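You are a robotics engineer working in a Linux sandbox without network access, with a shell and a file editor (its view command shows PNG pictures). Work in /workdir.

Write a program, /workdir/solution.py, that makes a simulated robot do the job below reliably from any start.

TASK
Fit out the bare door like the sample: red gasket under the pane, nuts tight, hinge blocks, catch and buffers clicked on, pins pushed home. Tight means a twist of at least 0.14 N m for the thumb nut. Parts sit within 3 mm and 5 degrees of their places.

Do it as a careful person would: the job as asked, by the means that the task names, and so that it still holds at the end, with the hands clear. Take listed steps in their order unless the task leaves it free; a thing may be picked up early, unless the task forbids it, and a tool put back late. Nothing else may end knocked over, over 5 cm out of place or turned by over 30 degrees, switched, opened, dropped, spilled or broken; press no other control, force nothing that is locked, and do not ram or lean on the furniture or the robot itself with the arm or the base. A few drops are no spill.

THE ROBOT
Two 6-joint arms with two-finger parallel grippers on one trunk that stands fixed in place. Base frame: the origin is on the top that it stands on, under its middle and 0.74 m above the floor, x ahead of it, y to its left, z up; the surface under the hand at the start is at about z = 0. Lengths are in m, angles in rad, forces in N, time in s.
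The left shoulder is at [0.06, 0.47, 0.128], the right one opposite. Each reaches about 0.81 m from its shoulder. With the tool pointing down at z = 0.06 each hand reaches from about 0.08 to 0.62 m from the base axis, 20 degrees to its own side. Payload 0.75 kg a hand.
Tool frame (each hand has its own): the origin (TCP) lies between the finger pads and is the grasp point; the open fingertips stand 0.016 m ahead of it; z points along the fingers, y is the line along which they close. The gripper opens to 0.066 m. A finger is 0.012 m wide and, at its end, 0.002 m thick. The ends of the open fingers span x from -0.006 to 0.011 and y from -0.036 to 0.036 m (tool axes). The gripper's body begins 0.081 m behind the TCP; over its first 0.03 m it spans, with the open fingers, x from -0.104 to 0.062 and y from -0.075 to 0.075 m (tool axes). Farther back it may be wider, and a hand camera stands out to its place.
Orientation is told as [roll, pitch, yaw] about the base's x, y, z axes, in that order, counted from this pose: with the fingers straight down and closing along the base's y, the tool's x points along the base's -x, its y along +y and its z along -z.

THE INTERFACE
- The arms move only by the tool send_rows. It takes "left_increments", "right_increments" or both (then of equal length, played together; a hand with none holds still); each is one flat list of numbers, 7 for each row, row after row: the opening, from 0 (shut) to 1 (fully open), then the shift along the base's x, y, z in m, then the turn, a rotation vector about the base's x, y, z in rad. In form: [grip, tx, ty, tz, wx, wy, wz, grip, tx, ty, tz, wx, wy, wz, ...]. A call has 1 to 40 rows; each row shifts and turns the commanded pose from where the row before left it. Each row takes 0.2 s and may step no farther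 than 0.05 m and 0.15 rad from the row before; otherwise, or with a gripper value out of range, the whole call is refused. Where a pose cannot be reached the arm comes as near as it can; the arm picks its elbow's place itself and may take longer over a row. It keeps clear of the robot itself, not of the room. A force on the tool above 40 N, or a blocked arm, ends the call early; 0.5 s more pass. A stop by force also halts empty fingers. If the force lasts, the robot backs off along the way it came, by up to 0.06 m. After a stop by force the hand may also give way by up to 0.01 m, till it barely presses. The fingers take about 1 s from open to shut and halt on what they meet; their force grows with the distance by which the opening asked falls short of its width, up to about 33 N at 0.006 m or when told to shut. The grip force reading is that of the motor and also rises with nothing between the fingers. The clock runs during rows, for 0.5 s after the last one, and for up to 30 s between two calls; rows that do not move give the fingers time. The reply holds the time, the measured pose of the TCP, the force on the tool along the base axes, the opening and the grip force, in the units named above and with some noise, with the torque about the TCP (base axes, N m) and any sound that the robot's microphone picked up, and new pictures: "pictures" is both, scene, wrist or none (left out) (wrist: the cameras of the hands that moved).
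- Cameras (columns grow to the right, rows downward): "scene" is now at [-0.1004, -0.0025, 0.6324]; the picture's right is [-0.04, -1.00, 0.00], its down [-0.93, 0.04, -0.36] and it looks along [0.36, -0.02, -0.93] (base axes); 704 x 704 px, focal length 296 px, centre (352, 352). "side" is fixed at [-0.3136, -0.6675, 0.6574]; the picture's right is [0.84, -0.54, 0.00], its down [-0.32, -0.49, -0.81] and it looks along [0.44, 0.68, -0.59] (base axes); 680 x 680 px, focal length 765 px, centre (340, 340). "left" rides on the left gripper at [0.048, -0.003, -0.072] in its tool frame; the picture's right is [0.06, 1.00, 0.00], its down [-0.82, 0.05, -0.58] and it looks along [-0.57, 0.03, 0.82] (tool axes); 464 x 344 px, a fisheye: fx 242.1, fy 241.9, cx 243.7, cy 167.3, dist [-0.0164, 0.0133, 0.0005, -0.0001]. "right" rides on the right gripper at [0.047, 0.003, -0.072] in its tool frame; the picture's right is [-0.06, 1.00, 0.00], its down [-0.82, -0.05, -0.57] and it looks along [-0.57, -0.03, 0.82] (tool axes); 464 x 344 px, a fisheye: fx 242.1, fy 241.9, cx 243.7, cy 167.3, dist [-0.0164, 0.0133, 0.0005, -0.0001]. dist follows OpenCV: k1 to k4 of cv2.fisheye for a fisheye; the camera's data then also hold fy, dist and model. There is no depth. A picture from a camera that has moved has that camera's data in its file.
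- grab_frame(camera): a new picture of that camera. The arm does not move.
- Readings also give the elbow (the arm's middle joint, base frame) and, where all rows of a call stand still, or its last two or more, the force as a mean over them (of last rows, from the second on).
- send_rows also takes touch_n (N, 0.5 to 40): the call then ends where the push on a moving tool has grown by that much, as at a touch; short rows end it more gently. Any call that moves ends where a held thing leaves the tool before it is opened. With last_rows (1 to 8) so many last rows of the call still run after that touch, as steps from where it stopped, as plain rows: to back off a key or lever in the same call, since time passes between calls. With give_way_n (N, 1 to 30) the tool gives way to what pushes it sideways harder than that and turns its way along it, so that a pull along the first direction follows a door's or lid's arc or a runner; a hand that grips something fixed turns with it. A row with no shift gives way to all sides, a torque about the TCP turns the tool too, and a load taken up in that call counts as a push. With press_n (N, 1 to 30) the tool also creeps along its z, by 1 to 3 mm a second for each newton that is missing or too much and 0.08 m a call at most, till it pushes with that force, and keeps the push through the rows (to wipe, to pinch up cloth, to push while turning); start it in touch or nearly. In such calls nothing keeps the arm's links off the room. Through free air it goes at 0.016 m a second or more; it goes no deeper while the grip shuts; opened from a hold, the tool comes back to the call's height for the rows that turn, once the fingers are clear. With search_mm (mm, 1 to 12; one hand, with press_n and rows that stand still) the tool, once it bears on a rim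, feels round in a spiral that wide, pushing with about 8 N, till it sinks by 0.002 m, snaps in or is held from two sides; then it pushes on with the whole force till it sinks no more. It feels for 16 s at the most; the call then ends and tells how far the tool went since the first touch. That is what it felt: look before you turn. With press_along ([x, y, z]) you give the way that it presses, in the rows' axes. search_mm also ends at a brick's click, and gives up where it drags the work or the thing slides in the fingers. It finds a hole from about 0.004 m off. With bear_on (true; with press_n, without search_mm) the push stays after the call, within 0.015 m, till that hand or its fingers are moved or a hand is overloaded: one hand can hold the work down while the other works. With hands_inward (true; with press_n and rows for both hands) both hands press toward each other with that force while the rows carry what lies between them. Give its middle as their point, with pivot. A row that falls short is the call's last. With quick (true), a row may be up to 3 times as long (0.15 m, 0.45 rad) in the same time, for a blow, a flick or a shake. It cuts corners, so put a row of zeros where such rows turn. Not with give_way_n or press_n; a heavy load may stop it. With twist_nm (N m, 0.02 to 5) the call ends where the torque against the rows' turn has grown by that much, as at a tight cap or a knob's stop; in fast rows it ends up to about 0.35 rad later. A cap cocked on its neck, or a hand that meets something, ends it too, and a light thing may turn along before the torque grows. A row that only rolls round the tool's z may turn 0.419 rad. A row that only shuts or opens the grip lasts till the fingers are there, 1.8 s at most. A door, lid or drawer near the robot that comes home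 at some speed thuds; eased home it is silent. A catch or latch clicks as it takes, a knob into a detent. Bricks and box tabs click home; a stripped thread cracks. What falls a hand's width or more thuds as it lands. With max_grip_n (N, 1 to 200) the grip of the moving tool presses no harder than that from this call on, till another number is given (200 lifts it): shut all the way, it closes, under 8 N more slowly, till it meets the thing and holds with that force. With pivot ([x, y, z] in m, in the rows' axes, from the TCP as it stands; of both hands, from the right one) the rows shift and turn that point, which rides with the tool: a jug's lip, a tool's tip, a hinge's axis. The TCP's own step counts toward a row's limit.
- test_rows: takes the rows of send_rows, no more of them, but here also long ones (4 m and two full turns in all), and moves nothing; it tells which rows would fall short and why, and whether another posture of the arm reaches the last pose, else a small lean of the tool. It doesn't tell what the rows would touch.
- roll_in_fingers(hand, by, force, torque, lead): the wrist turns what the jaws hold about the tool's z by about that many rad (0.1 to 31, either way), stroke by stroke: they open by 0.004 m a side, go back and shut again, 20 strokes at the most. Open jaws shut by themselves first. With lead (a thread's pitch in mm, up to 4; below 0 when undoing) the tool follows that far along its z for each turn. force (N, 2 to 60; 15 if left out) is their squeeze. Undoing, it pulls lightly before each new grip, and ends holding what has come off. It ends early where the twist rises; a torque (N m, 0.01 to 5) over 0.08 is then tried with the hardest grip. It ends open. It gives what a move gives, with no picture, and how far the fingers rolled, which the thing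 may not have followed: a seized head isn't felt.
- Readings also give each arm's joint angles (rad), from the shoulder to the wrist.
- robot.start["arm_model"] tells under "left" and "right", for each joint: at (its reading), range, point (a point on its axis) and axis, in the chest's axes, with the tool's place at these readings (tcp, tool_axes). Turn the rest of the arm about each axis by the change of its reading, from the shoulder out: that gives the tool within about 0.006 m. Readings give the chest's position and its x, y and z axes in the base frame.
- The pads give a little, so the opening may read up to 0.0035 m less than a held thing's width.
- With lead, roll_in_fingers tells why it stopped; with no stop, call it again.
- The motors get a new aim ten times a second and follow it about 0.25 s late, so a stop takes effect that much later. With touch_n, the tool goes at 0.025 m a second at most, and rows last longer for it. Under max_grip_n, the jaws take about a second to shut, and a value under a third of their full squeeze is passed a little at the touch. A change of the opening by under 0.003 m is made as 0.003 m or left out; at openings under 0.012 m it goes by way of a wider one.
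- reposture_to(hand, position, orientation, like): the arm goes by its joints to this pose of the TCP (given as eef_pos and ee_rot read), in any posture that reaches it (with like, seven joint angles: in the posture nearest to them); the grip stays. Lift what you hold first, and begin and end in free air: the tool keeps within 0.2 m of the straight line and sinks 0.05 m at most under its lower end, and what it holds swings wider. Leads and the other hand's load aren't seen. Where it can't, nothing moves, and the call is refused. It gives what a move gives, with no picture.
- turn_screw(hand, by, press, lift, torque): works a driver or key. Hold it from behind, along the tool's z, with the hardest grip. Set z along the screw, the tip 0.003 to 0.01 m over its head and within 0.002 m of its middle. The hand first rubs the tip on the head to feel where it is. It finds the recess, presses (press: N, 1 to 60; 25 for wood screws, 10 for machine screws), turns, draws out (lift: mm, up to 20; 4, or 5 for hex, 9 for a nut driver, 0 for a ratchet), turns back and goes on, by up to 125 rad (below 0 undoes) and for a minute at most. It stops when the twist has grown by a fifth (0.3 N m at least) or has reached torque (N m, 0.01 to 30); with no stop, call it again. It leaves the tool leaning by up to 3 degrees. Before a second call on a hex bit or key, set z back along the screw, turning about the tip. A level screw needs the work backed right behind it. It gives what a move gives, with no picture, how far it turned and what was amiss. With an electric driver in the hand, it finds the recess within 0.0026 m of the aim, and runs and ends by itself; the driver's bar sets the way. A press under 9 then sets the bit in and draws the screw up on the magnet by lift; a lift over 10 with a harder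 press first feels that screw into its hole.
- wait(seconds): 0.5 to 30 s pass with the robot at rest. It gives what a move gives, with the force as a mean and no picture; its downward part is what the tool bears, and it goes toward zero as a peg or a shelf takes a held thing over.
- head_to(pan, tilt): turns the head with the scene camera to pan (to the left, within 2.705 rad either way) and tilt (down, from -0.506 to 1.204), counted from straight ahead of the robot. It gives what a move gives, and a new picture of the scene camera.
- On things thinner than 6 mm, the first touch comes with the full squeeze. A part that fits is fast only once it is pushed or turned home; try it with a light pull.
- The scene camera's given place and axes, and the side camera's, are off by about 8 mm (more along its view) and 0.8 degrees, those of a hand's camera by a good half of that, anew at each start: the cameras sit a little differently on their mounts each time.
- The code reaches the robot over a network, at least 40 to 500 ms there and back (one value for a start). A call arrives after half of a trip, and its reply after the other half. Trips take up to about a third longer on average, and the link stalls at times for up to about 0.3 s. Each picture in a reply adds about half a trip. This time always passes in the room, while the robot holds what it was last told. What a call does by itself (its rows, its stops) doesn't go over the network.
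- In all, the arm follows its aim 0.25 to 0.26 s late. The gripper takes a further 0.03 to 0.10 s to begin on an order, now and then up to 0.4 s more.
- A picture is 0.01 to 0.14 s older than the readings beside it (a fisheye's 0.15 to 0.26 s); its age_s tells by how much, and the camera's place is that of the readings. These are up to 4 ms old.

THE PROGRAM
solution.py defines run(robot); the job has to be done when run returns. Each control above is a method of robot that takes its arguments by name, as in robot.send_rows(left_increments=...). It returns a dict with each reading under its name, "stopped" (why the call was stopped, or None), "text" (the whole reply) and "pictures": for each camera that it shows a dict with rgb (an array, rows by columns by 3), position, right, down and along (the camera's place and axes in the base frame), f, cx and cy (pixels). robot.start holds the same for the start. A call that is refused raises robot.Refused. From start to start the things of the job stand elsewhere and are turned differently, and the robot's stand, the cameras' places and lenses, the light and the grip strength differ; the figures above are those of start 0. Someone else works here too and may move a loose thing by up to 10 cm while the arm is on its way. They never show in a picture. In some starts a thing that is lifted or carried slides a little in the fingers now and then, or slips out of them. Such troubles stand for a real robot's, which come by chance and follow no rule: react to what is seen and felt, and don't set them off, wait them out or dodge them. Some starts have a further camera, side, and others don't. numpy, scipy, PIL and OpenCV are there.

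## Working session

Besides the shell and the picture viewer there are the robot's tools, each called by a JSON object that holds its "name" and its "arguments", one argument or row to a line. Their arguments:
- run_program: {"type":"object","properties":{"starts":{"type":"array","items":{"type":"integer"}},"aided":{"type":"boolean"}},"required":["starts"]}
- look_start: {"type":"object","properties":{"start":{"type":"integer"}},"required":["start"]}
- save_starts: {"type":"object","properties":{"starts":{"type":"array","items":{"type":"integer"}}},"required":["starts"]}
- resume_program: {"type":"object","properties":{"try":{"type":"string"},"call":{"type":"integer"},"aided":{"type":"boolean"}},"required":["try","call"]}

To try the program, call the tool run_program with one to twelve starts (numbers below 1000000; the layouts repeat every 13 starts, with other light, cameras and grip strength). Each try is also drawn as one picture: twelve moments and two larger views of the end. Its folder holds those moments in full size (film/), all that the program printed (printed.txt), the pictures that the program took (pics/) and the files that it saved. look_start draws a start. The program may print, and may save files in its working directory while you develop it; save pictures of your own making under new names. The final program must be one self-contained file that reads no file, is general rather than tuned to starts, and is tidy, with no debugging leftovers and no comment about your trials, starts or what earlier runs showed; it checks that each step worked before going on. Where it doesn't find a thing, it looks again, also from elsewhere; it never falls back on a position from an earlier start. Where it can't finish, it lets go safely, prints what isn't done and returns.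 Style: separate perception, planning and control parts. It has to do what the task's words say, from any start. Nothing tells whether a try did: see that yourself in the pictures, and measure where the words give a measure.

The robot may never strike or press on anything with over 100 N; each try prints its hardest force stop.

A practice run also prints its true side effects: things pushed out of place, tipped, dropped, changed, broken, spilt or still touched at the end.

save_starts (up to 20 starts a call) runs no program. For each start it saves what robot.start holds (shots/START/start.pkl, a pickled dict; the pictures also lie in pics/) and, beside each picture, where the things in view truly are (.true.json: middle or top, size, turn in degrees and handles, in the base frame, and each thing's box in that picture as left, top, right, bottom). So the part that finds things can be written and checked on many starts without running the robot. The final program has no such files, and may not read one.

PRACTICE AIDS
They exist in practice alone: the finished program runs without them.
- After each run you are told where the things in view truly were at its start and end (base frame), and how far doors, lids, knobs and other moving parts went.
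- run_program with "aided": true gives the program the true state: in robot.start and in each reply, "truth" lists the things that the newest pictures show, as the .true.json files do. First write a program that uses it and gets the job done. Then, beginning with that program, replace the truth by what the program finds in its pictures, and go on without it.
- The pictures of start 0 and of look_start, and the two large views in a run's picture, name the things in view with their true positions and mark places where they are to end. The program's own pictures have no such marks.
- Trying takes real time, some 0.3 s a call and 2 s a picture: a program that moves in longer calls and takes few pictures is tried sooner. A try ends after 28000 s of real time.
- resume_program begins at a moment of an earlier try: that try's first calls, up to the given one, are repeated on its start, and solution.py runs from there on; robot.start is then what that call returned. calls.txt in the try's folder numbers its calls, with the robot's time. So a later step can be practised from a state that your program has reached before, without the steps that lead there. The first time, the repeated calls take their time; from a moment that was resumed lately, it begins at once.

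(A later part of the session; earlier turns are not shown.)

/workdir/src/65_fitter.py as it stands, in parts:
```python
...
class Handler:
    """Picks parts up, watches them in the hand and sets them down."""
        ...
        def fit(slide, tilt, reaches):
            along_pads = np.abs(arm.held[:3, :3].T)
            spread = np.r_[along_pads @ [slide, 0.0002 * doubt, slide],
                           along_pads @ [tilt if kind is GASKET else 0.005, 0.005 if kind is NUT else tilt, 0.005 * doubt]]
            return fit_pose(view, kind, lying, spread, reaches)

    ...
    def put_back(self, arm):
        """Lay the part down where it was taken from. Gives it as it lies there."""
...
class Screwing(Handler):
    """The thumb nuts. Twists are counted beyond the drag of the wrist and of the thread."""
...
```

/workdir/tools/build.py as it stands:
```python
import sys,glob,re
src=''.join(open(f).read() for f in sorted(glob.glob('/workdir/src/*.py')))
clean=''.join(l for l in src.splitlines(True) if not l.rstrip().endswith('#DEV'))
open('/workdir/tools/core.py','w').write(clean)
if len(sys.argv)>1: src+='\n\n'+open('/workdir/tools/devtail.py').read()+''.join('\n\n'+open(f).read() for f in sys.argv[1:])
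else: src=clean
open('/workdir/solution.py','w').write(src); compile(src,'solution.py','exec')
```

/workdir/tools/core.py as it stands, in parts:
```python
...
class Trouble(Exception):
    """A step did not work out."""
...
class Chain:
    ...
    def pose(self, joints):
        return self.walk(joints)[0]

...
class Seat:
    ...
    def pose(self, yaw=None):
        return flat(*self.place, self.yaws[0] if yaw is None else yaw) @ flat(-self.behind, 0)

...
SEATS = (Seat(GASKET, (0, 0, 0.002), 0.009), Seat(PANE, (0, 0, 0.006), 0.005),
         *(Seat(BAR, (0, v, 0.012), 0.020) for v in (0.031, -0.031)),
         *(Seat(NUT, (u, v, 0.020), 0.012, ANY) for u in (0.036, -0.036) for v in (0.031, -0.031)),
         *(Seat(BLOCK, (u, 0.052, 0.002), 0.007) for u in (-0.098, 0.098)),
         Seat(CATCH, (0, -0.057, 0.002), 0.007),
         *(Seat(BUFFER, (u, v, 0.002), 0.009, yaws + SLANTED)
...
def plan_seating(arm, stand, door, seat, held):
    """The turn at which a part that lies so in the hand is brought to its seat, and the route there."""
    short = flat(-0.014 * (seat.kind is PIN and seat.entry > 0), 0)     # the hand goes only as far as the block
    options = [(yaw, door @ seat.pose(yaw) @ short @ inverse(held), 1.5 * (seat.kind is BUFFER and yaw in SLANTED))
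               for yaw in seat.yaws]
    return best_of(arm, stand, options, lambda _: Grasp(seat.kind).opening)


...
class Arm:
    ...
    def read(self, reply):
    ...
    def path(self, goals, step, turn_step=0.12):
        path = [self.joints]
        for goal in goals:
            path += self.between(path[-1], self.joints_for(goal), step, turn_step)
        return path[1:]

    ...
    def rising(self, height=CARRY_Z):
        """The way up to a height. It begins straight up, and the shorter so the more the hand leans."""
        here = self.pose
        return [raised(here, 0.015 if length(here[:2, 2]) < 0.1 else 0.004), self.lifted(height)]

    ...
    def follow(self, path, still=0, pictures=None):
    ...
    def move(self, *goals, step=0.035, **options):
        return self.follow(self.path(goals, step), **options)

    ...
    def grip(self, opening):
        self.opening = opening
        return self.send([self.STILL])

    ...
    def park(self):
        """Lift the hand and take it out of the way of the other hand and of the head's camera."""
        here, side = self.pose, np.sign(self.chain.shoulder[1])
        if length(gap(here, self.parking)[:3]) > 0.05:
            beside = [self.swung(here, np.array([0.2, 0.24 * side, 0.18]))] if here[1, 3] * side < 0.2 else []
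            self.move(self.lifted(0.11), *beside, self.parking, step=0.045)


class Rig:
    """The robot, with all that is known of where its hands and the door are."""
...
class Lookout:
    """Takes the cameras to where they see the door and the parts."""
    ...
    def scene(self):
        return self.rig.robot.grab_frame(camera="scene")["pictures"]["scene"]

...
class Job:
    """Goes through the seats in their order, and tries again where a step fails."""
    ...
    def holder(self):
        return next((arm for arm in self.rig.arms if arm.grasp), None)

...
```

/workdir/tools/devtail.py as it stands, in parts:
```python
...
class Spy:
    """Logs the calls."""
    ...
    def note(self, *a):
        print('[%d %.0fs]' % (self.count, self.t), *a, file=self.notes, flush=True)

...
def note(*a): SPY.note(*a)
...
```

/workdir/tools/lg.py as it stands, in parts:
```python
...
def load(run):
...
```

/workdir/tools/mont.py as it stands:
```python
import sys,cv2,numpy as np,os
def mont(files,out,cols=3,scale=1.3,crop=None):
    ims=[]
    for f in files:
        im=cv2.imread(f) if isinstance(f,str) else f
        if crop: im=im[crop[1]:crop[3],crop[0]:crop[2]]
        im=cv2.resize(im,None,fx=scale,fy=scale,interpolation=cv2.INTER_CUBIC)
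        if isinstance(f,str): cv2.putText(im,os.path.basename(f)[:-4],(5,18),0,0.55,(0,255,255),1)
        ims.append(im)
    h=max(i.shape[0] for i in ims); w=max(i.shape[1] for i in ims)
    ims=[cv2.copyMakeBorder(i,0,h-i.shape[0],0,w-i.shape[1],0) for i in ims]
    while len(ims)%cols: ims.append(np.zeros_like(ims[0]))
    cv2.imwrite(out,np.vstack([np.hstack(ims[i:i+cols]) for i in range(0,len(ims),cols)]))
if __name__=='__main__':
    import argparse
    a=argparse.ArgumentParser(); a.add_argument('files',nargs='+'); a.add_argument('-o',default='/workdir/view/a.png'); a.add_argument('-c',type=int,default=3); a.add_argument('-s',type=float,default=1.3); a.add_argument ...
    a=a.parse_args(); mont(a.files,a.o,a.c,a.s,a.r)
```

```bash
cd /workdir && cat > /tmp/drops.py <<'EOF'
import sys,re; sys.path.insert(0,'/workdir/tools')
from lg import *
for f in sorted(glob.glob('/workdir/runs/0*_start*/notes.txt')):
    run=f.split('/')[3]; N=open(f).read()
    if 'TEST DROP' in N: continue
    ms=list(re.finditer(r'\[(\d+) \d+s\] TROUBLE the (\w+) hand was stopped: stopped in row (\d+) \(\w+ hand\): the held thing left',N))
    ms2=list(re.finditer(r'\[(\d+) \d+s\] TROUBLE the ([\w ]+) has left the hand',N))
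    if not ms and not ms2: continue
    try: L=load(run)
    except Exception as e: print(run,'nolog'); continue
    for m in ms2:
        i=int(m.group(1)); prev=[x for x in ms if 0<=i-int(x.group(1))<4]
        if prev:
            k=int(prev[0].group(1)); h=prev[0].group(2); e=L[k]
            g=next(x for x in L[k::-1] if x['r'].get(h+'_grip_width',0)>0 and not x['pre']['held'][h])
            print(run,k,m.group(2),e.get('tag'),'row',prev[0].group(3),'pos',np.array(e['r'][h+'_eef_pos'])*1e3,'since grip %.0fs'%(e['r']['t']-g['r'].get('t',0)))
        else: print(run,i,m.group(2),'no stop')
EOF
./py /tmp/drops.py; ls runs | sed 's/_.*//' | uniq -c | tail -14
```

```text
011_start27 53 gasket no stop
017_start46 83 gasket no stop
017_start48 119 glazing bar take glazing bar row 6 pos [  67.7  255.5   87.4] since grip 2s
017_start50 55 gasket no stop
018_start43 58 gasket no stop
018_start43 80 gasket no stop
018_start43 102 gasket no stop
018_start47 69 pane place pane row 12 pos [ 241.9  152.8   78.1] since grip 5s
018_start53 53 gasket place gasket row 10 pos [ 221.1  250.3   81.8] since grip 5s
019_start47 53 gasket place gasket row 14 pos [ 220.4  150.5   79.3] since grip 6s
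019_start57 69 pane take pane row 5 pos [ 248.6  232.7   87.0] since grip 2s
026_start100 120 glazing bar take glazing bar row 4 pos [ 104.5  310.4   81.3] since grip 2s
026_start104 86 glazing bar take glazing bar row 6 pos [ 141.0  240.2   86.6] since grip 2s
026_start107 70 pane take pane row 5 pos [ 347.2  333.9   88.5] since grip 2s
028_start122 234 thumb nut take thumb nut row 5 pos [  26.1 -111.5   87.1] since grip 1s
030_start132 621 buffer place buffer row 5 pos [204.1 -86.6  44.7] since grip 11s
     10 018
     10 019
     10 020
     12 021
      1 022
      1 023
      1 024
      1 025
     12 026
      1 027
     12 028
      3 029
     12 030
      1 031
```

```bash
cd /workdir && cat > exp/k7.py <<'EOF'
real_run = run
real_present = Handler.present
MODE = None


def dropping_present(self, arm, seat, short):
    if not getattr(self, 'dropped', False):
        self.dropped = True
        if MODE == 'seat' and seat in SEATS:
            real_present(self, arm, seat, short)
        elif MODE == 'way':
            plan = plan_seating(arm, self.stand, self.calibration.door, seat, arm.held)
            path = arm.path(plan[1], 0.012)
            k = int(RNG.uniform(0.1, 1) * len(path))
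            arm.follow(path[:k + 1][::-1][::3][::-1])
        note('TEST DROP', MODE, seat.kind.name, 'at', arm.pose[:3, 3] * 1e3)
        arm.grip(arm.grasp.width + 0.012)
        arm.grip(0)
        raise Trouble('test drop')
    return real_present(self, arm, seat, short)


def no_search(self, kind):
    raise Trouble('no search')


Handler.present = dropping_present
Lookout.search = no_search
Screwing.finish = lambda self, arm, seat: (arm.grip(0.034), arm.move(*arm.rising(), step=0.012))


def run(robot):
    global SPY, RNG, MODE
    SPY = Spy(robot)
    RNG = np.random.default_rng(int(abs(robot.start['left_eef_pos'][0] * 1e4 + robot.start['right_eef_pos'][1] * 1e7)))
    try:
        rig = Rig(SPY); SPY.rig = rig
        job = Job(rig)
        Job.TRIES = 3
        for i, MODE in ((4, 'seat'), (5, 'lift'), (6, 'way'), (8, 'seat'), (9, 'lift'), (10, RNG.choice(['seat', 'lift', 'way'])), (11, 'seat'), (12, 'lift'), (13, 'way')):
            try:
                job.fit(SEATS[i])
                note('RESULT ok', MODE, SEATS[i])
            except Trouble as t:
                note('RESULT FAILED', MODE, SEATS[i], t)
                if job.holder():
                    job.handler.put_back(job.holder())
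        for arm in rig.arms: arm.park()
        SPY.grab_frame(camera="scene")
    except Exception:
        note(traceback.format_exc())
    note('END')
EOF
python3 tools/build.py exp/k7.py
```

```text
(no output)
```

{"name": "run_program", "arguments": {
  "starts": [132,127,122],
  "aided": true
}}

```text
start 132: the program ran to its end; ended at 818 s after 442 calls; force stops 0; side effects: none; picture: runs/032_start132/film.png
truly, at the start (base frame, m): bare housing door middle [0.177, 0.019, 0.016], turned -71.0 degrees; window gasket middle [0.174, 0.273, 0.018], turned -97.0 degrees; laser window pane middle [0.257, 0.262, 0.019], turned -97.0 degrees; glazing bar middle [0.005, 0.163, 0.004], turned -100.0 degrees; glazing bar middle [0.092, 0.256, 0.004], turned -95.0 degrees; hinge pin middle [0.291, -0.256, 0.02], turned 118.0 degrees; hinge pin middle [0.332, -0.25, 0.02], turned 106.0 degrees; thumb nut middle [0.03, -0.164, 0.007], turned -88.0 degrees; thumb nut middle [0.003, -0.247, 0.007], turned -105.0 degrees; thumb nut middle [0.06, -0.219, 0.007], turned -75.0 degrees; thumb nut middle [-0.013, -0.293, 0.007], turned -64.0 degrees; hinge block middle [0.202, -0.168, 0.016], turned -113.0 degrees; hinge block middle [0.216, -0.302, 0.016], turned -86.0 degrees; magnetic catch middle [0.169, -0.273, 0.009], turned -75.0 degrees; rubber buffer middle [0.018, -0.079, 0.009], turned -99.0 degrees; rubber buffer middle [0.122, -0.178, 0.009], turned -109.0 degrees
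truly, at the end (base frame, m): bare housing door middle [0.178, 0.015, 0.016], turned -72.0 degrees; window gasket middle [0.174, 0.273, 0.018], turned -97.0 degrees; laser window pane middle [0.257, 0.262, 0.019], turned -97.0 degrees; glazing bar middle [0.005, 0.163, 0.004], turned -100.0 degrees; glazing bar middle [0.092, 0.256, 0.004], turned -95.0 degrees; hinge pin middle [0.291, -0.256, 0.02], turned 118.0 degrees; hinge pin middle [0.332, -0.25, 0.02], turned 106.0 degrees; thumb nut middle [0.146, -0.009, 0.011], turned -85.0 degrees; thumb nut middle [0.159, -0.028, 0.031], turned 48.0 degrees; thumb nut middle [0.194, -0.001, 0.007], turned -84.0 degrees; thumb nut middle [-0.013, -0.293, 0.007], turned -64.0 degrees; hinge block middle [0.177, 0.018, 0.016], turned -160.0 degrees; hinge block middle [0.258, -0.061, 0.018], turned -72.0 degrees; magnetic catch middle [0.123, -0.002, 0.011], turned -72.0 degrees; rubber buffer middle [0.133, -0.037, 0.011], turned -127.0 degrees; rubber buffer middle [0.161, -0.1, 0.011], turned -28.0 degrees
The thumb nut at (36, 31) mm on the door: test drop.
The thumb nut at (36, 31) mm on the door: the thumb nut has left the hand.
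The thumb nut at (36, 31) mm on the door: the thumb nut is not where it was seen.
The thumb nut at (36, -31) mm on the door: test drop.
The thumb nut at (36, -31) mm on the door: the thumb nut has left the hand.
The thumb nut at (-36, 31) mm on the door: test drop.
The thumb nut at (-36, 31) mm on the door: the thumb nut has left the hand.
The thumb nut at (-36, 31) mm on the door: the thumb nut is not where it was seen.
The hinge block at (-98, 52) mm on the door: test drop.
The hinge block at (-98, 52) mm on the door: the hinge block has left the hand.
The hinge block at (-98, 52) mm on the door: the hinge block cannot be made out.
The hinge block at (98, 52) mm on the door: test drop.
The hinge block at (98, 52) mm on the door: the hinge block has left the hand.
The catch at (0, -57) mm on the door: test drop.
The catch at (0, -57) mm on the door: the catch has left the hand.
The buffer at (104, 0) mm on the door: test drop.
The buffer at (104, 0) mm on the door: the buffer has left the hand.
The buffer at (104, 0) mm on the door: it does not snap on.
The buffer at (104, -52) mm on the door: test drop.
The buffer at (104, -52) mm on the door: the buffer has left the hand.
The buffer at (-104, 0) mm on the door: test drop.
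The buffer at (-104, 0) mm on the door: the buffer has left the hand.
The buffer at (-104, 0) mm on the door: the buffer has left the hand.

start 127: the program ran to its end; ended at 748 s after 538 calls; force stops 1, the hardest at 48 N; side effects: none; picture: runs/032_start127/film.png
truly, at the start (base frame, m): bare housing door middle [0.184, 0.044, 0.016], turned -115.0 degrees; window gasket middle [0.205, 0.355, 0.018], turned -83.0 degrees; laser window pane middle [0.288, 0.366, 0.019], turned -83.0 degrees; glazing bar middle [-0.008, 0.319, 0.004], turned -92.0 degrees; glazing bar middle [0.083, 0.285, 0.004], turned -50.0 degrees; hinge pin middle [0.246, -0.182, 0.02], turned 123.0 degrees; hinge pin middle [0.286, -0.173, 0.02], turned 111.0 degrees; thumb nut middle [0.038, -0.145, 0.007], turned -95.0 degrees; thumb nut middle [0.006, -0.191, 0.007], turned -92.0 degrees; thumb nut middle [0.055, -0.247, 0.007], turned -55.0 degrees; thumb nut middle [0.029, -0.291, 0.007], turned -106.0 degrees; hinge block middle [0.177, -0.163, 0.016], turned -85.0 degrees; hinge block middle [0.163, -0.227, 0.016], turned -112.0 degrees; magnetic catch middle [0.275, -0.313, 0.009], turned -65.0 degrees; rubber buffer middle [-0.004, -0.121, 0.009], turned -57.0 degrees; rubber buffer middle [0.116, -0.158, 0.009], turned -114.0 degrees
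truly, at the end (base frame, m): bare housing door middle [0.184, 0.046, 0.016], turned -114.0 degrees; window gasket middle [0.205, 0.355, 0.018], turned -83.0 degrees; laser window pane middle [0.288, 0.366, 0.019], turned -83.0 degrees; glazing bar middle [-0.008, 0.319, 0.004], turned -92.0 degrees; glazing bar middle [0.083, 0.285, 0.004], turned -50.0 degrees; hinge pin middle [0.246, -0.182, 0.02], turned 114.0 degrees; hinge pin middle [0.286, -0.173, 0.02], turned 119.0 degrees; thumb nut middle [0.066, -0.104, 0.009], turned -95.0 degrees; thumb nut middle [0.006, -0.191, 0.007], turned -92.0 degrees; thumb nut middle [0.198, 0.001, 0.032], turned -72.0 degrees; thumb nut middle [0.035, -0.247, 0.01], turned -19.0 degrees; hinge block middle [0.201, -0.165, 0.013], turned -88.0 degrees; hinge block middle [0.184, 0.046, 0.016], turned -25.0 degrees; magnetic catch middle [0.132, 0.069, 0.011], turned 66.0 degrees; rubber buffer middle [-0.004, -0.122, 0.007], turned -89.0 degrees; rubber buffer middle [0.094, -0.028, 0.011], turned 60.0 degrees
The thumb nut at (36, 31) mm on the door: test drop.
The thumb nut at (36, 31) mm on the door: the thumb nut has left the hand.
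The thumb nut at (36, 31) mm on the door: the thumb nut is not where it was seen.
The thumb nut at (36, -31) mm on the door: test drop.
The thumb nut at (36, -31) mm on the door: the thumb nut has left the hand.
The thumb nut at (36, -31) mm on the door: it does not go in.
The thumb nut at (-36, 31) mm on the door: test drop.
The thumb nut at (-36, 31) mm on the door: the thumb nut has left the hand.
The thumb nut at (-36, 31) mm on the door: it runs off its stud.
The hinge block at (-98, 52) mm on the door: test drop.
The hinge block at (-98, 52) mm on the door: the hinge block has left the hand.
The hinge block at (-98, 52) mm on the door: the hinge block cannot be made out.
The hinge block at (98, 52) mm on the door: test drop.
The hinge block at (98, 52) mm on the door: the hinge block has left the hand.
The hinge block at (98, 52) mm on the door: the hinge block is not where it was seen.
The catch at (0, -57) mm on the door: test drop.
The catch at (0, -57) mm on the door: the catch has left the hand.
The buffer at (104, 0) mm on the door: test drop.
The buffer at (104, 0) mm on the door: the buffer has left the hand.
The buffer at (104, 0) mm on the door: it does not go in.
The buffer at (104, -52) mm on the door: test drop.
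The buffer at (104, -52) mm on the door: the buffer has left the hand.
The buffer at (-104, 0) mm on the door: test drop.
The buffer at (-104, 0) mm on the door: the buffer has left the hand.
The buffer at (-104, 0) mm on the door: the buffer is not where it was seen.

start 122: the program ran to its end; ended at 731 s after 573 calls; force stops 0; side effects: none; picture: runs/032_start122/film.png
truly, at the start (base frame, m): bare housing door middle [0.158, -0.026, 0.016], turned -102.0 degrees; window gasket middle [0.163, 0.233, 0.018], turned -89.0 degrees; laser window pane middle [0.247, 0.234, 0.019], turned -89.0 degrees; glazing bar middle [-0.01, 0.268, 0.004], turned -103.0 degrees; glazing bar middle [0.066, 0.194, 0.004], turned -116.0 degrees; hinge pin middle [0.239, -0.252, 0.02], turned 99.0 degrees; hinge pin middle [0.279, -0.259, 0.02], turned 87.0 degrees; thumb nut middle [0.027, -0.113, 0.007], turned -99.0 degrees; thumb nut middle [0.01, -0.215, 0.007], turned -74.0 degrees; thumb nut middle [0.046, -0.283, 0.007], turned -98.0 degrees; thumb nut middle [0.044, -0.34, 0.007], turned -54.0 degrees; hinge block middle [0.137, -0.194, 0.016], turned -62.0 degrees; hinge block middle [0.185, -0.303, 0.016], turned -100.0 degrees; magnetic catch middle [0.149, -0.367, 0.009], turned -80.0 degrees; rubber buffer middle [0.052, -0.194, 0.009], turned -73.0 degrees; rubber buffer middle [0.039, -0.149, 0.009], turned -84.0 degrees
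truly, at the end (base frame, m): bare housing door middle [0.155, -0.037, 0.016], turned -103.0 degrees; window gasket middle [0.163, 0.233, 0.018], turned -89.0 degrees; laser window pane middle [0.247, 0.234, 0.019], turned -89.0 degrees; glazing bar middle [-0.01, 0.268, 0.004], turned -103.0 degrees; glazing bar middle [0.066, 0.194, 0.004], turned -116.0 degrees; hinge pin middle [0.239, -0.252, 0.02], turned 99.0 degrees; hinge pin middle [0.279, -0.259, 0.02], turned 87.0 degrees; thumb nut middle [0.027, -0.113, 0.007], turned -99.0 degrees; thumb nut middle [0.117, -0.065, 0.031], turned 129.0 degrees; thumb nut middle [0.19, -0.058, 0.009], turned 86.0 degrees; thumb nut middle [0.122, -0.125, 0.009], turned 131.0 degrees; hinge block middle [0.183, -0.144, 0.018], turned -105.0 degrees; hinge block middle [0.228, 0.047, 0.018], turned -103.0 degrees; magnetic catch middle [0.154, -0.035, 0.007], turned -103.0 degrees; rubber buffer middle [0.145, -0.146, 0.009], turned 122.0 degrees; rubber buffer middle [0.179, 0.065, 0.011], turned -110.0 degrees
The thumb nut at (36, 31) mm on the door: the right hand was stopped: stopped in row 6 (right hand): the held thing left the tool; the commanded pose is now the measured one.
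The thumb nut at (36, 31) mm on the door: the thumb nut has left the hand.
The thumb nut at (36, 31) mm on the door: test drop.
The thumb nut at (36, -31) mm on the door: test drop.
The thumb nut at (36, -31) mm on the door: the thumb nut has left the hand.
The thumb nut at (-36, 31) mm on the door: test drop.
The thumb nut at (-36, 31) mm on the door: the thumb nut has left the hand.
The thumb nut at (-36, 31) mm on the door: the thumb nut is not where it was seen.
The hinge block at (-98, 52) mm on the door: test drop.
The hinge block at (-98, 52) mm on the door: it does not go in.
The hinge block at (98, 52) mm on the door: test drop.
The hinge block at (98, 52) mm on the door: the hinge block has left the hand.
The catch at (0, -57) mm on the door: test drop.
The catch at (0, -57) mm on the door: the catch has left the hand.
The catch at (0, -57) mm on the door: the catch has left the hand.
The buffer at (104, 0) mm on the door: test drop.
The buffer at (104, 0) mm on the door: the buffer has left the hand.
The buffer at (104, 0) mm on the door: the right hand was stopped: stopped in row 3 (right hand): the held thing left the tool; the commanded pose is now the measured one.
The buffer at (104, -52) mm on the door: test drop.
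The buffer at (104, -52) mm on the door: the buffer has left the hand.
The buffer at (-104, 0) mm on the door: test drop.
The buffer at (-104, 0) mm on the door: the buffer has left the hand.
```

```bash
cd /workdir && grep -h "RESULT\|TEST DROP" runs/032_start*/notes.txt | cut -c1-170; ./py - <<'EOF'
import cv2,glob,os,numpy as np
T=[]
for s in (132,127,122):
    f=sorted(glob.glob(f'/workdir/runs/032_start{s}/pics/*scene.png'),key=lambda p:int(os.path.basename(p).split('_')[0]))[-1]
    im=cv2.imread(f)[300:580,260:600]; T.append(cv2.resize(im,None,fx=2,fy=2,interpolation=cv2.INTER_CUBIC))
cv2.imwrite('/workdir/view/a.png',np.hstack(T))
EOF
```

```text
[73 139s] TEST DROP seat thumb nut at [182.4 -65.9  60.0]
[75 142s] RESULT FAILED seat thumb nut at (36, 31) mm on the door the thumb nut at (36, 31) mm on the door could not be fitted
[91 163s] TEST DROP lift thumb nut at [  10.5 -214.5   86.9]
[121 207s] RESULT ok lift thumb nut at (36, -31) mm on the door
[193 246s] TEST DROP way thumb nut at [ 125.8 -143.7   81.8]
[202 254s] RESULT FAILED way thumb nut at (-36, 31) mm on the door the thumb nut at (-36, 31) mm on the door could not be fitted
[216 281s] TEST DROP seat hinge block at [ 229.6   62.5   50.5]
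[318 413s] RESULT ok seat hinge block at (-98, 52) mm on the door
[336 443s] TEST DROP lift hinge block at [ 163.5 -249.0   88.4]
[370 487s] RESULT ok lift hinge block at (98, 52) mm on the door
[392 501s] TEST DROP lift catch at [ 155.2 -340.6   88.6]
[438 554s] RESULT FAILED lift catch at (0, -57) mm on the door the catch at (0, -57) mm on the door could not be fitted
[452 572s] TEST DROP seat buffer at [ 131.8 -134.9   42.5]
[478 611s] RESULT FAILED seat buffer at (104, 0) mm on the door the buffer at (104, 0) mm on the door could not be fitted
[501 640s] TEST DROP lift buffer at [ 109.3 -255.2   89.7]
[524 672s] RESULT ok lift buffer at (104, -52) mm on the door
[541 688s] TEST DROP way buffer at [122.0 -29.7  83.3]
[571 725s] RESULT ok way buffer at (-104, 0) mm on the door
[59 117s] TEST DROP seat thumb nut at [198.0  -4.2  59.2]
[66 125s] RESULT FAILED seat thumb nut at (36, 31) mm on the door the thumb nut at (36, 31) mm on the door could not be fitted
[83 153s] TEST DROP lift thumb nut at [  46.7 -230.6   88.6]
[170 257s] RESULT FAILED lift thumb nut at (36, -31) mm on the door the thumb nut at (36, -31) mm on the door could not be fitted
[195 285s] TEST DROP way thumb nut at [  81.1 -106.2   84.6]
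[228 327s] RESULT FAILED way thumb nut at (-36, 31) mm on the door the thumb nut at (-36, 31) mm on the door could not be fitted
[247 355s] TEST DROP seat hinge block at [ 169.5 -227.3   88.4]
[314 468s] RESULT FAILED seat hinge block at (-98, 52) mm on the door the hinge block at (-98, 52) mm on the door could not be fitted
[326 488s] TEST DROP lift hinge block at [ 181.4 -163.3   85.9]
[333 494s] RESULT FAILED lift hinge block at (98, 52) mm on the door the hinge block at (98, 52) mm on the door could not be fitted
[344 512s] TEST DROP lift catch at [ 283.0 -317.5   87.9]
[366 544s] RESULT ok lift catch at (0, -57) mm on the door
[384 563s] TEST DROP seat buffer at [147.9 -49.0  43.0]
[471 656s] RESULT FAILED seat buffer at (104, 0) mm on the door the buffer at (104, 0) mm on the door could not be fitted
[492 678s] TEST DROP lift buffer at [ 116.2 -160.3   86.8]
[515 711s] RESULT ok lift buffer at (104, -52) mm on the door
[528 726s] TEST DROP way buffer at [ 189.4   40.6   77.1]
[536 742s] RESULT FAILED way buffer at (-104, 0) mm on the door the buffer at (-104, 0) mm on the door could not be fitted
[54 141s] TEST DROP seat thumb nut at [223.6  -9.1  58.9]
[61 152s] RESULT FAILED seat thumb nut at (36, 31) mm on the door the thumb nut at (36, 31) mm on the door could not be fitted
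[78 190s] TEST DROP lift thumb nut at [   8.2 -245.6   89.0]
[105 246s] RESULT ok lift thumb nut at (36, -31) mm on the door
[116 265s] TEST DROP way thumb nut at [149.5 -14.6  81.5]
[125 278s] RESULT FAILED way thumb nut at (-36, 31) mm on the door the thumb nut at (-36, 31) mm on the door could not be fitted
[146 319s] TEST DROP seat hinge block at [ 182.9 -214.2   84.4]
[189 415s] RESULT FAILED seat hinge block at (-98, 52) mm on the door the hinge block at (-98, 52) mm on the door could not be fitted
[201 441s] TEST DROP lift hinge block at [ 220.0 -301.5   89.6]
[224 487s] RESULT ok lift hinge block at (98, 52) mm on the door
[235 508s] TEST DROP way catch at [ 150.2 -120.6   84.3]
[268 565s] RESULT ok way catch at (0, -57) mm on the door
[282 592s] TEST DROP seat buffer at [217.6 -84.0  41.0]
[313 648s] RESULT FAILED seat buffer at (104, 0) mm on the door the buffer at (104, 0) mm on the door could not be fitted
[322 663s] TEST DROP lift buffer at [ 128.8 -182.7   90.1]
[344 706s] RESULT ok lift buffer at (104, -52) mm on the door
[417 772s] TEST DROP way buffer at [134.0 -44.8  81.9]
[440 810s] RESULT FAILED way buffer at (-104, 0) mm on the door the buffer at (-104, 0) mm on the door could not be fitted
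```

View /workdir/view/a.png

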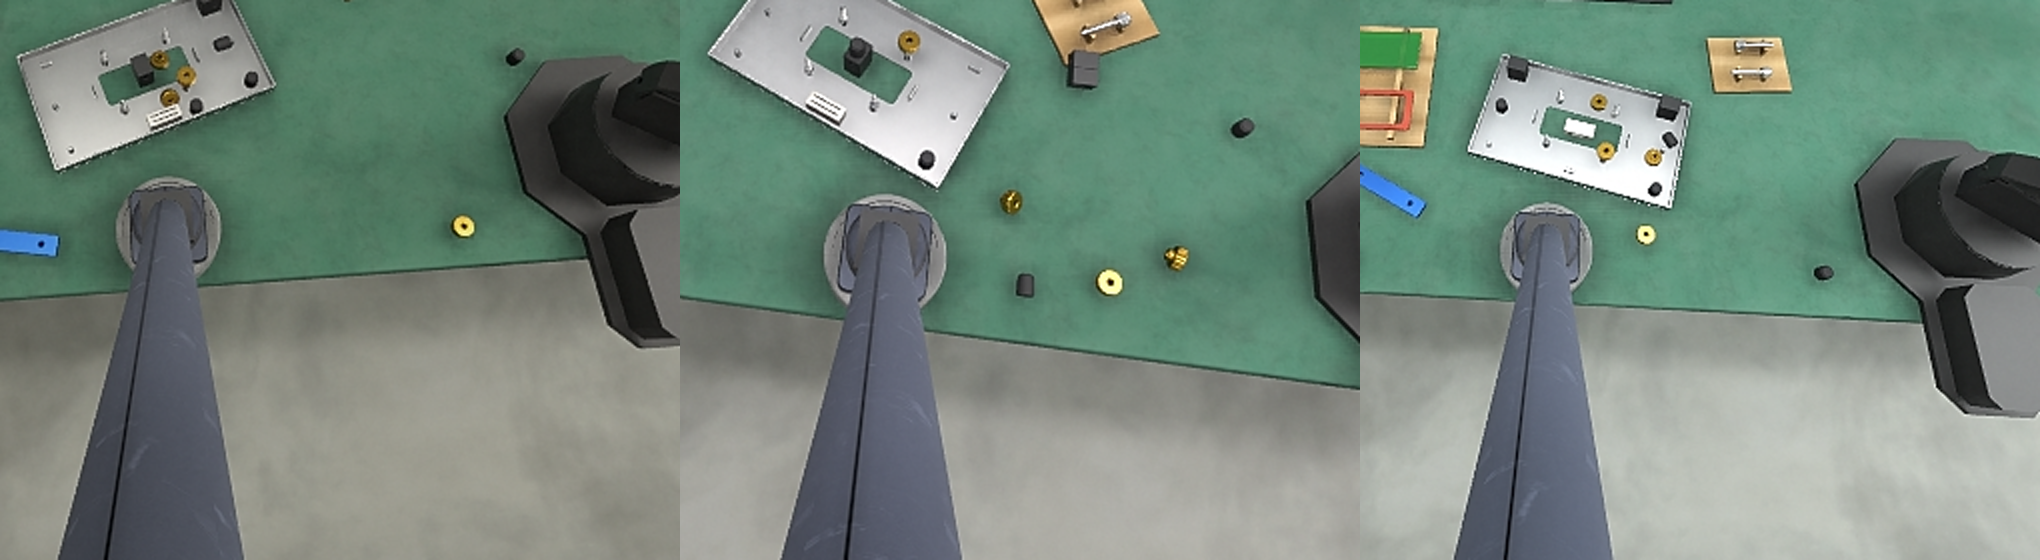

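```bash
cd /workdir && grep -n "TEST DROP\|locate\|TROUBLE\|RESULT\|TAKE" runs/032_start127/notes.txt | cut -c1-150 | sed -n 1,110p; cat tools/pics.py
```

```text
24:[41 88s] TAKE right thumb nut [  57.5 -249.1    0.0]
25:[43 96s]   locate thumb nut mat sur 0 share 1.00 9/9 3/3 4/4 9/9 8/8 8/8 8/8 [-0.2 -0.2  0.0  0.0  0.0 -0.0]
27:[45 98s]   locate thumb nut mat sur 0 share 1.00 9/9 1/1 1/1 9/9 8/8 8/8 8/8 [-1.3  0.0  0.0  0.0  0.0  0.0]
43:[59 117s] TEST DROP seat thumb nut at [198.0  -4.2  59.2]
44:[61 120s] TROUBLE test drop
46:[62 121s] TROUBLE the thumb nut has left the hand
47:[62 121s] TAKE right thumb nut [199.7  -4.9   2.0]
48:[64 123s]   locate thumb nut steel PROPPED sur 0 share 0.34 0/9 0/2 3/3 9/9 4/8 0/8 0/8 [ 0.2 -0.4 -0.0  0.0  0.0  0.0]
49:[64 123s]   locate thumb nut mat sur 0 share 0.50 0/1 7/7 6/10 0/8 [ 0.2  0.4  0.0  0.0  0.0  0.0]
50:[64 123s]   locate thumb nut steel sur 3 share 0.33 9/9 3/3 0/3 0/9 0/8 0/8 4/8 [ 0.9  6.9  0.0  0.0  0.0 -0.0]
51:[66 125s]   locate thumb nut steel PROPPED sur 0 share 0.31 0/9 0/4 3/3 9/9 3/8 0/8 0/8 [ 1.0 -1.2  0.0  0.0  0.0  0.0]
52:[66 125s] TROUBLE the thumb nut is not where it was seen
53:[66 125s] RESULT FAILED seat thumb nut at (36, 31) mm on the door the thumb nut at (36, 31) mm on the door could not be fitted
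54:[68 130s] TAKE right thumb nut [  32.4 -293.0    0.0]
55:[70 137s]   locate thumb nut mat sur 0 share 1.00 9/9 3/3 3/3 9/9 8/8 8/8 8/8 [-0.4 -0.2  0.0  0.0  0.0 -0.0]
57:[72 139s]   locate thumb nut mat NONE [ 0.0  0.0  0.0  0.0  0.0  0.0]
58:[74 141s]   locate thumb nut mat NONE [ 0.0  0.0  0.0  0.0  0.0  0.0]
59:[76 145s]   locate thumb nut mat sur 0 share 1.00 7/7 3/3 7/7 10/10 8/8 8/8 [ 0.1  0.0  0.0  0.0  0.0  0.0]
61:[78 148s]   locate thumb nut mat sur 0 share 1.00 2/2 9/9 8/8 8/8 10/10 7/7 [-1.9 -0.2  0.0  0.0  0.0 -0.0]
66:[83 153s] TEST DROP lift thumb nut at [  46.7 -230.6   88.6]
67:[85 156s] TROUBLE test drop
69:[86 157s] TROUBLE the thumb nut has left the hand
70:[86 157s] TAKE right thumb nut [  49.7 -231.1    0.0]
71:[88 158s]   locate thumb nut mat sur 0 share 0.73 2/9 5/5 1/1 9/9 3/8 8/8 7/8 [ 1.0 -0.8  0.0  0.0  0.0  0.0]
73:[90 160s]   locate thumb nut mat sur 0 share 0.52 0/9 0/1 1/1 9/9 3/8 8/8 2/8 [-2.0 -0.5  0.0  0.0  0.0  0.0]
151:[170 257s] TROUBLE it does not go in
152:[170 257s] RESULT FAILED lift thumb nut at (36, -31) mm on the door the thumb nut at (36, -31) mm on the door could not be fitted
156:[180 273s] TAKE right thumb nut [  40.6 -148.4    0.0]
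157:[182 276s]   locate thumb nut mat sur 0 share 1.00 9/9 2/2 3/3 9/9 8/8 8/8 8/8 [-0.0 -0.1  0.0  0.0  0.0  0.0]
159:[185 278s]   locate thumb nut mat sur 0 share 1.00 9/9 1/1 1/1 9/9 8/8 8/8 8/8 [-1.5  0.2  0.0  0.0  0.0 -0.0]
164:[195 285s] TEST DROP way thumb nut at [  81.1 -106.2   84.6]
165:[197 287s] TROUBLE test drop
167:[200 290s] TROUBLE the thumb nut has left the hand
168:[200 290s] TAKE right thumb nut [ 112.6 -144.5    0.0]
169:[202 292s]   locate thumb nut mat sur 0 share 1.00 8/8 8/8 8/8 8/8 8/8 8/8 8/8 8/8 [-0.4  0.2  0.0  0.0  0.0  0.0]
171:[204 294s]   locate thumb nut mat sur 0 share 0.95 9/9 0/1 1/1 9/9 8/8 7/8 8/8 [ 0.1  0.4  0.0  0.0  0.0  0.0]
191:[228 327s] TROUBLE it runs off its stud
192:[228 327s] RESULT FAILED way thumb nut at (-36, 31) mm on the door the thumb nut at (-36, 31) mm on the door could not be fitted
194:[236 342s] TAKE right hinge block [ 166.3 -229.4    0.0]
195:[240 348s]   locate hinge block mat sur 0 share 0.91 70/81 25/25 80/81 17/25 [ 0.0 -0.0  0.0  0.0  0.0 15.1]
197:[242 349s]   locate hinge block mat sur 1 share 1.00 81/81 25/25 80/81 25/25 [-0.8  1.0  0.0  0.0  0.0 -2.4]
202:[247 355s] TEST DROP seat hinge block at [ 169.5 -227.3   88.4]
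203:[249 357s] TROUBLE test drop
205:[250 358s] TROUBLE the hinge block has left the hand
206:[250 358s] TAKE right hinge block [ 168.7 -229.7    0.0]
207:[252 360s]   locate hinge block mat sur 0 share 0.86 63/81 25/25 80/81 14/25 [-0.0 -0.0  0.0  0.0  0.0 32.6]
209:[254 362s]   locate hinge block mat sur 1 share 0.98 80/81 25/25 80/81 22/25 [-0.2  1.2  0.0  0.0  0.0 -4.5]
233:[278 407s] TAKE left hinge block [ 186.2   43.2   12.0]
234:[280 412s]   locate hinge block green sur 3 share 0.79 68/81 23/25 51/81 25/25 [-2.7  1.2 -0.0  0.0  0.0 -8.4]
236:[282 416s]   locate hinge block green sur 1 share 0.50 30/34 39/47 13/25 0/34 22/25 3/47 [ 0.5 -2.5  0.0  0.0  0.0  9.1]
251:[296 432s] TAKE left hinge block [ 187.0   42.7   12.0]
252:[298 436s]   locate hinge block green sur 2 share 0.74 63/81 23/25 47/81 24/25 [-3.3  1.5 -0.0  0.0  0.0 -4.8]
254:[300 440s]   locate hinge block green sur 1 share 0.47 30/34 33/47 6/25 0/34 22/25 8/47 [ 0.2 -2.5 -0.0  0.0  0.0  0.5]
255:[302 445s]   locate hinge block green sur 1 share 0.83 70/81 23/25 59/81 24/25 [-0.4  0.3 -0.0  0.0  0.0  1.6]
257:[304 450s]   locate hinge block green sur 3 share 0.34 8/34 19/25 45/128 0/25 [ 0.2  1.5 -0.0  0.0  0.0 -7.4]
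258:[308 455s]   locate hinge block green sur 1 share 0.84 66/81 23/25 65/81 25/25 [  0.2  -0.3  -0.0   0.0   0.0 -12.8]
260:[310 459s]   locate hinge block green sur 1 share 0.46 30/34 35/47 6/25 0/34 20/25 7/47 [ 1.0 -2.1  0.0  0.0  0.0 10.0]
261:[312 464s]   locate hinge block green sur 1 share 0.82 69/81 24/25 56/81 24/25 [-0.0 -0.0 -0.0  0.0  0.0  7.2]
263:[314 468s]   locate hinge block green sur 6 share 0.34 0/34 47/72 26/34 0/47 0/25 [ 4.1  3.1 -0.0  0.0  0.0  2.0]
264:[314 468s] TROUBLE the hinge block cannot be made out
265:[314 468s] RESULT FAILED seat hinge block at (-98, 52) mm on the door the hinge block at (-98, 52) mm on the door could not be fitted
266:[317 473s] TAKE right hinge block [ 179.9 -166.1    0.0]
267:[319 480s]   locate hinge block mat sur 0 share 0.99 81/81 24/25 80/81 25/25 [ 0.2 -0.1  0.0  0.0  0.0 13.1]
269:[321 482s]   locate hinge block mat sur 0 share 1.00 81/81 25/25 81/81 25/25 [-0.6  0.7  0.0  0.0  0.0  6.8]
274:[326 488s] TEST DROP lift hinge block at [ 181.4 -163.3   85.9]
275:[328 490s] TROUBLE test drop
277:[329 491s] TROUBLE the hinge block has left the hand
278:[329 491s] TAKE right hinge block [ 181.5 -166.1    0.0]
279:[331 493s]   locate hinge block mat NONE [ 0.0  0.0  0.0  0.0  0.0  0.0]
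280:[333 494s] TROUBLE the hinge block is not where it was seen
281:[333 494s] RESULT FAILED lift hinge block at (98, 52) mm on the door the hinge block at (98, 52) mm on the door could not be fitted
282:[335 499s] TAKE right catch [ 278.3 -314.9    0.0]
283:[337 504s]   locate catch mat sur 0 share 1.00 51/51 45/45 51/51 20/20 25/25 [-0.1  0.1  0.0  0.0  0.0  9.3]
285:[339 506s]   locate catch mat sur 0 share 1.00 51/51 25/25 20/20 51/51 20/20 25/25 [-0.1  1.0  0.0  0.0  0.0  0.2]
290:[344 512s] TEST DROP lift catch at [ 283.0 -317.5   87.9]
291:[346 514s] TROUBLE test drop
293:[347 516s] TROUBLE the catch has left the hand
294:[347 516s] TAKE right catch [ 280.8 -318.5    0.0]
295:[349 517s]   locate catch mat sur 0 share 1.00 51/51 45/45 51/51 20/20 25/25 [-0.0 -0.2  0.0  0.0  0.0 11.5]
297:[351 519s]   locate catch mat sur 0 share 1.00 51/51 25/25 20/20 51/51 20/20 25/25 [-0.4  0.8  0.0  0.0  0.0  1.0]
313:[366 544s] RESULT ok lift catch at (0, -57) mm on the door
314:[366 544s] TAKE right buffer [  -1.8 -123.8    0.0]
315:[370 549s]   locate buffer mat sur 0 share 1.00 28/28 8/8 8/8 8/8 28/28 8/8 8/8 8/8 [-0.8 -0.1  0.0  0.0  0.0 -0.0]
317:[373 551s]   locate buffer mat sur 0 share 1.00 28/28 8/8 8/8 8/8 28/28 12/12 4/4 12/12 [-1.0  0.1  0.0  0.0  0.0 -0.0]
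327:[384 563s] TEST DROP seat buffer at [147.9 -49.0  43.0]
328:[386 565s] TROUBLE test drop
330:[388 567s] TROUBLE the buffer has left the hand
331:[390 569s] TAKE right buffer [145.6 -51.5   2.0]
332:[392 570s]   locate buffer steel PROPPED NONE [ 0.0  0.0  0.0  0.0  0.0  0.0]
333:[392 570s]   locate buffer steel NONE [ 0.0  0.0 -0.0  0.0  0.0  0.0]
334:[392 570s]   locate buffer steel NONE [ 0.0  0.0  0.0  0.0  0.0  0.0]
335:[396 572s]   locate buffer steel PROPPED NONE [ 0.0  0.0  0.0  0.0  0.0  0.0]
336:[396 572s]   locate buffer steel sur 0 share 0.69 0/8 2/8 8/8 19/28 3/8 6/8 8/8 26/28 [ 0.2 -0.6 -0.0  0.0  0.0 -0.0]
338:[398 577s]   locate buffer steel NONE [ 0.0  0.0  0.0  0.0  0.0  0.0]
339:[402 579s]   locate buffer steel PROPPED NONE [ 0.0  0.0 -0.0  0.0  0.0  0.0]
340:[402 579s]   locate buffer steel sur 1 share 0.66 21/28 5/8 8/8 14/28 2/8 6/8 10/10 3/6 [-0.1  0.5 -0.0  0.0  0.0 -0.0]
342:[405 581s]   locate buffer steel sur 1 share 0.39 12/28 0/8 6/8 6/28 3/8 7/10 7/9 1/8 [-0.5 -1.6  0.0  0.0  0.0 -0.0]
409:[471 656s] TROUBLE it does not go in
410:[471 656s] RESULT FAILED seat buffer at (104, 0) mm on the door the buffer at (104, 0) mm on the door could not be fitted
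413:[481 667s] TAKE right buffer [ 118.4 -159.7    0.0]
414:[485 671s]   locate buffer mat sur 0 share 1.00 28/28 8/8 8/8 8/8 28/28 8/8 8/8 8/8 [-0.2  0.2  0.0  0.0  0.0  0.0]
416:[487 673s]   locate buffer mat sur 0 share 1.00 28/28 8/8 8/8 8/8 28/28 12/12 4/4 12/12 [-1.2  0.2  0.0  0.0  0.0  0.0]
421:[492 678s] TEST DROP lift buffer at [ 116.2 -160.3   86.8]
422:[494 681s] TROUBLE test drop
424:[495 682s] TROUBLE the buffer has left the hand
425:[495 682s] TAKE right buffer [ 118.7 -161.4    0.0]
426:[497 684s]   locate buffer mat sur 0 share 1.00 8/8 28/28 8/8 8/8 8/8 28/28 8/8 8/8 [-0.5  0.1  0.0  0.0  0.0 -0.0]
428:[499 686s]   locate buffer mat sur 0 share 1.00 13/13 28/28 6/6 10/10 8/8 26/26 12/12 5/5 [-1.2  0.4  0.0  0.0  0.0  0.0]
445:[515 711s] RESULT ok lift buffer at (104, -52) mm on the door
446:[515 711s] TAKE right buffer [ 204.5 -293.9    0.0]
from lg import *
from mont import mont
import argparse
a=argparse.ArgumentParser(); a.add_argument('items',nargs='+'); a.add_argument('-c',type=int,default=4); a.add_argument('-s',type=float,default=0.9); a.add_argument('-r',type=int,nargs=4); a.add_argument('-g',type=float,default=0.8)
a=a.parse_args(); ims=[]
for it in a.items:
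    run,sel=it.split(':'); L=load(run.replace('_','_start') if 'start' not in run else run)
    want=set()
    for s in sel.split(','):
        lo,_,hi=s.partition('-'); want|=set(range(int(lo),int(hi or lo)+1))
    for e in L:
        if e['n'] in want:
            for k,v in e['r']['pictures'].items():
                im=cv2.imread(v['file']); im=(255*(im/255.)**a.g).astype(np.uint8)
                if k=='scene': im=im[170:514,120:584]
                if a.r: im=im[a.r[1]:a.r[3],a.r[0]:a.r[2]]
                im=cv2.resize(im,None,fx=a.s,fy=a.s,interpolation=cv2.INTER_CUBIC); cv2.putText(im,f"{run}:{e['n']}",(3,im.shape[0]-5),0,0.5,(0,255,255),1); ims.append(im)
mont(ims,'/workdir/view/a.png',min(a.c,len(ims)),1.0)
```

```bash
cd /workdir && ./py tools/pics.py 032_127:64,88,90,202,204,331,333,392,398,405 032_122:59,61 -s 1.0 -c 4
```

```text
(no output)
```

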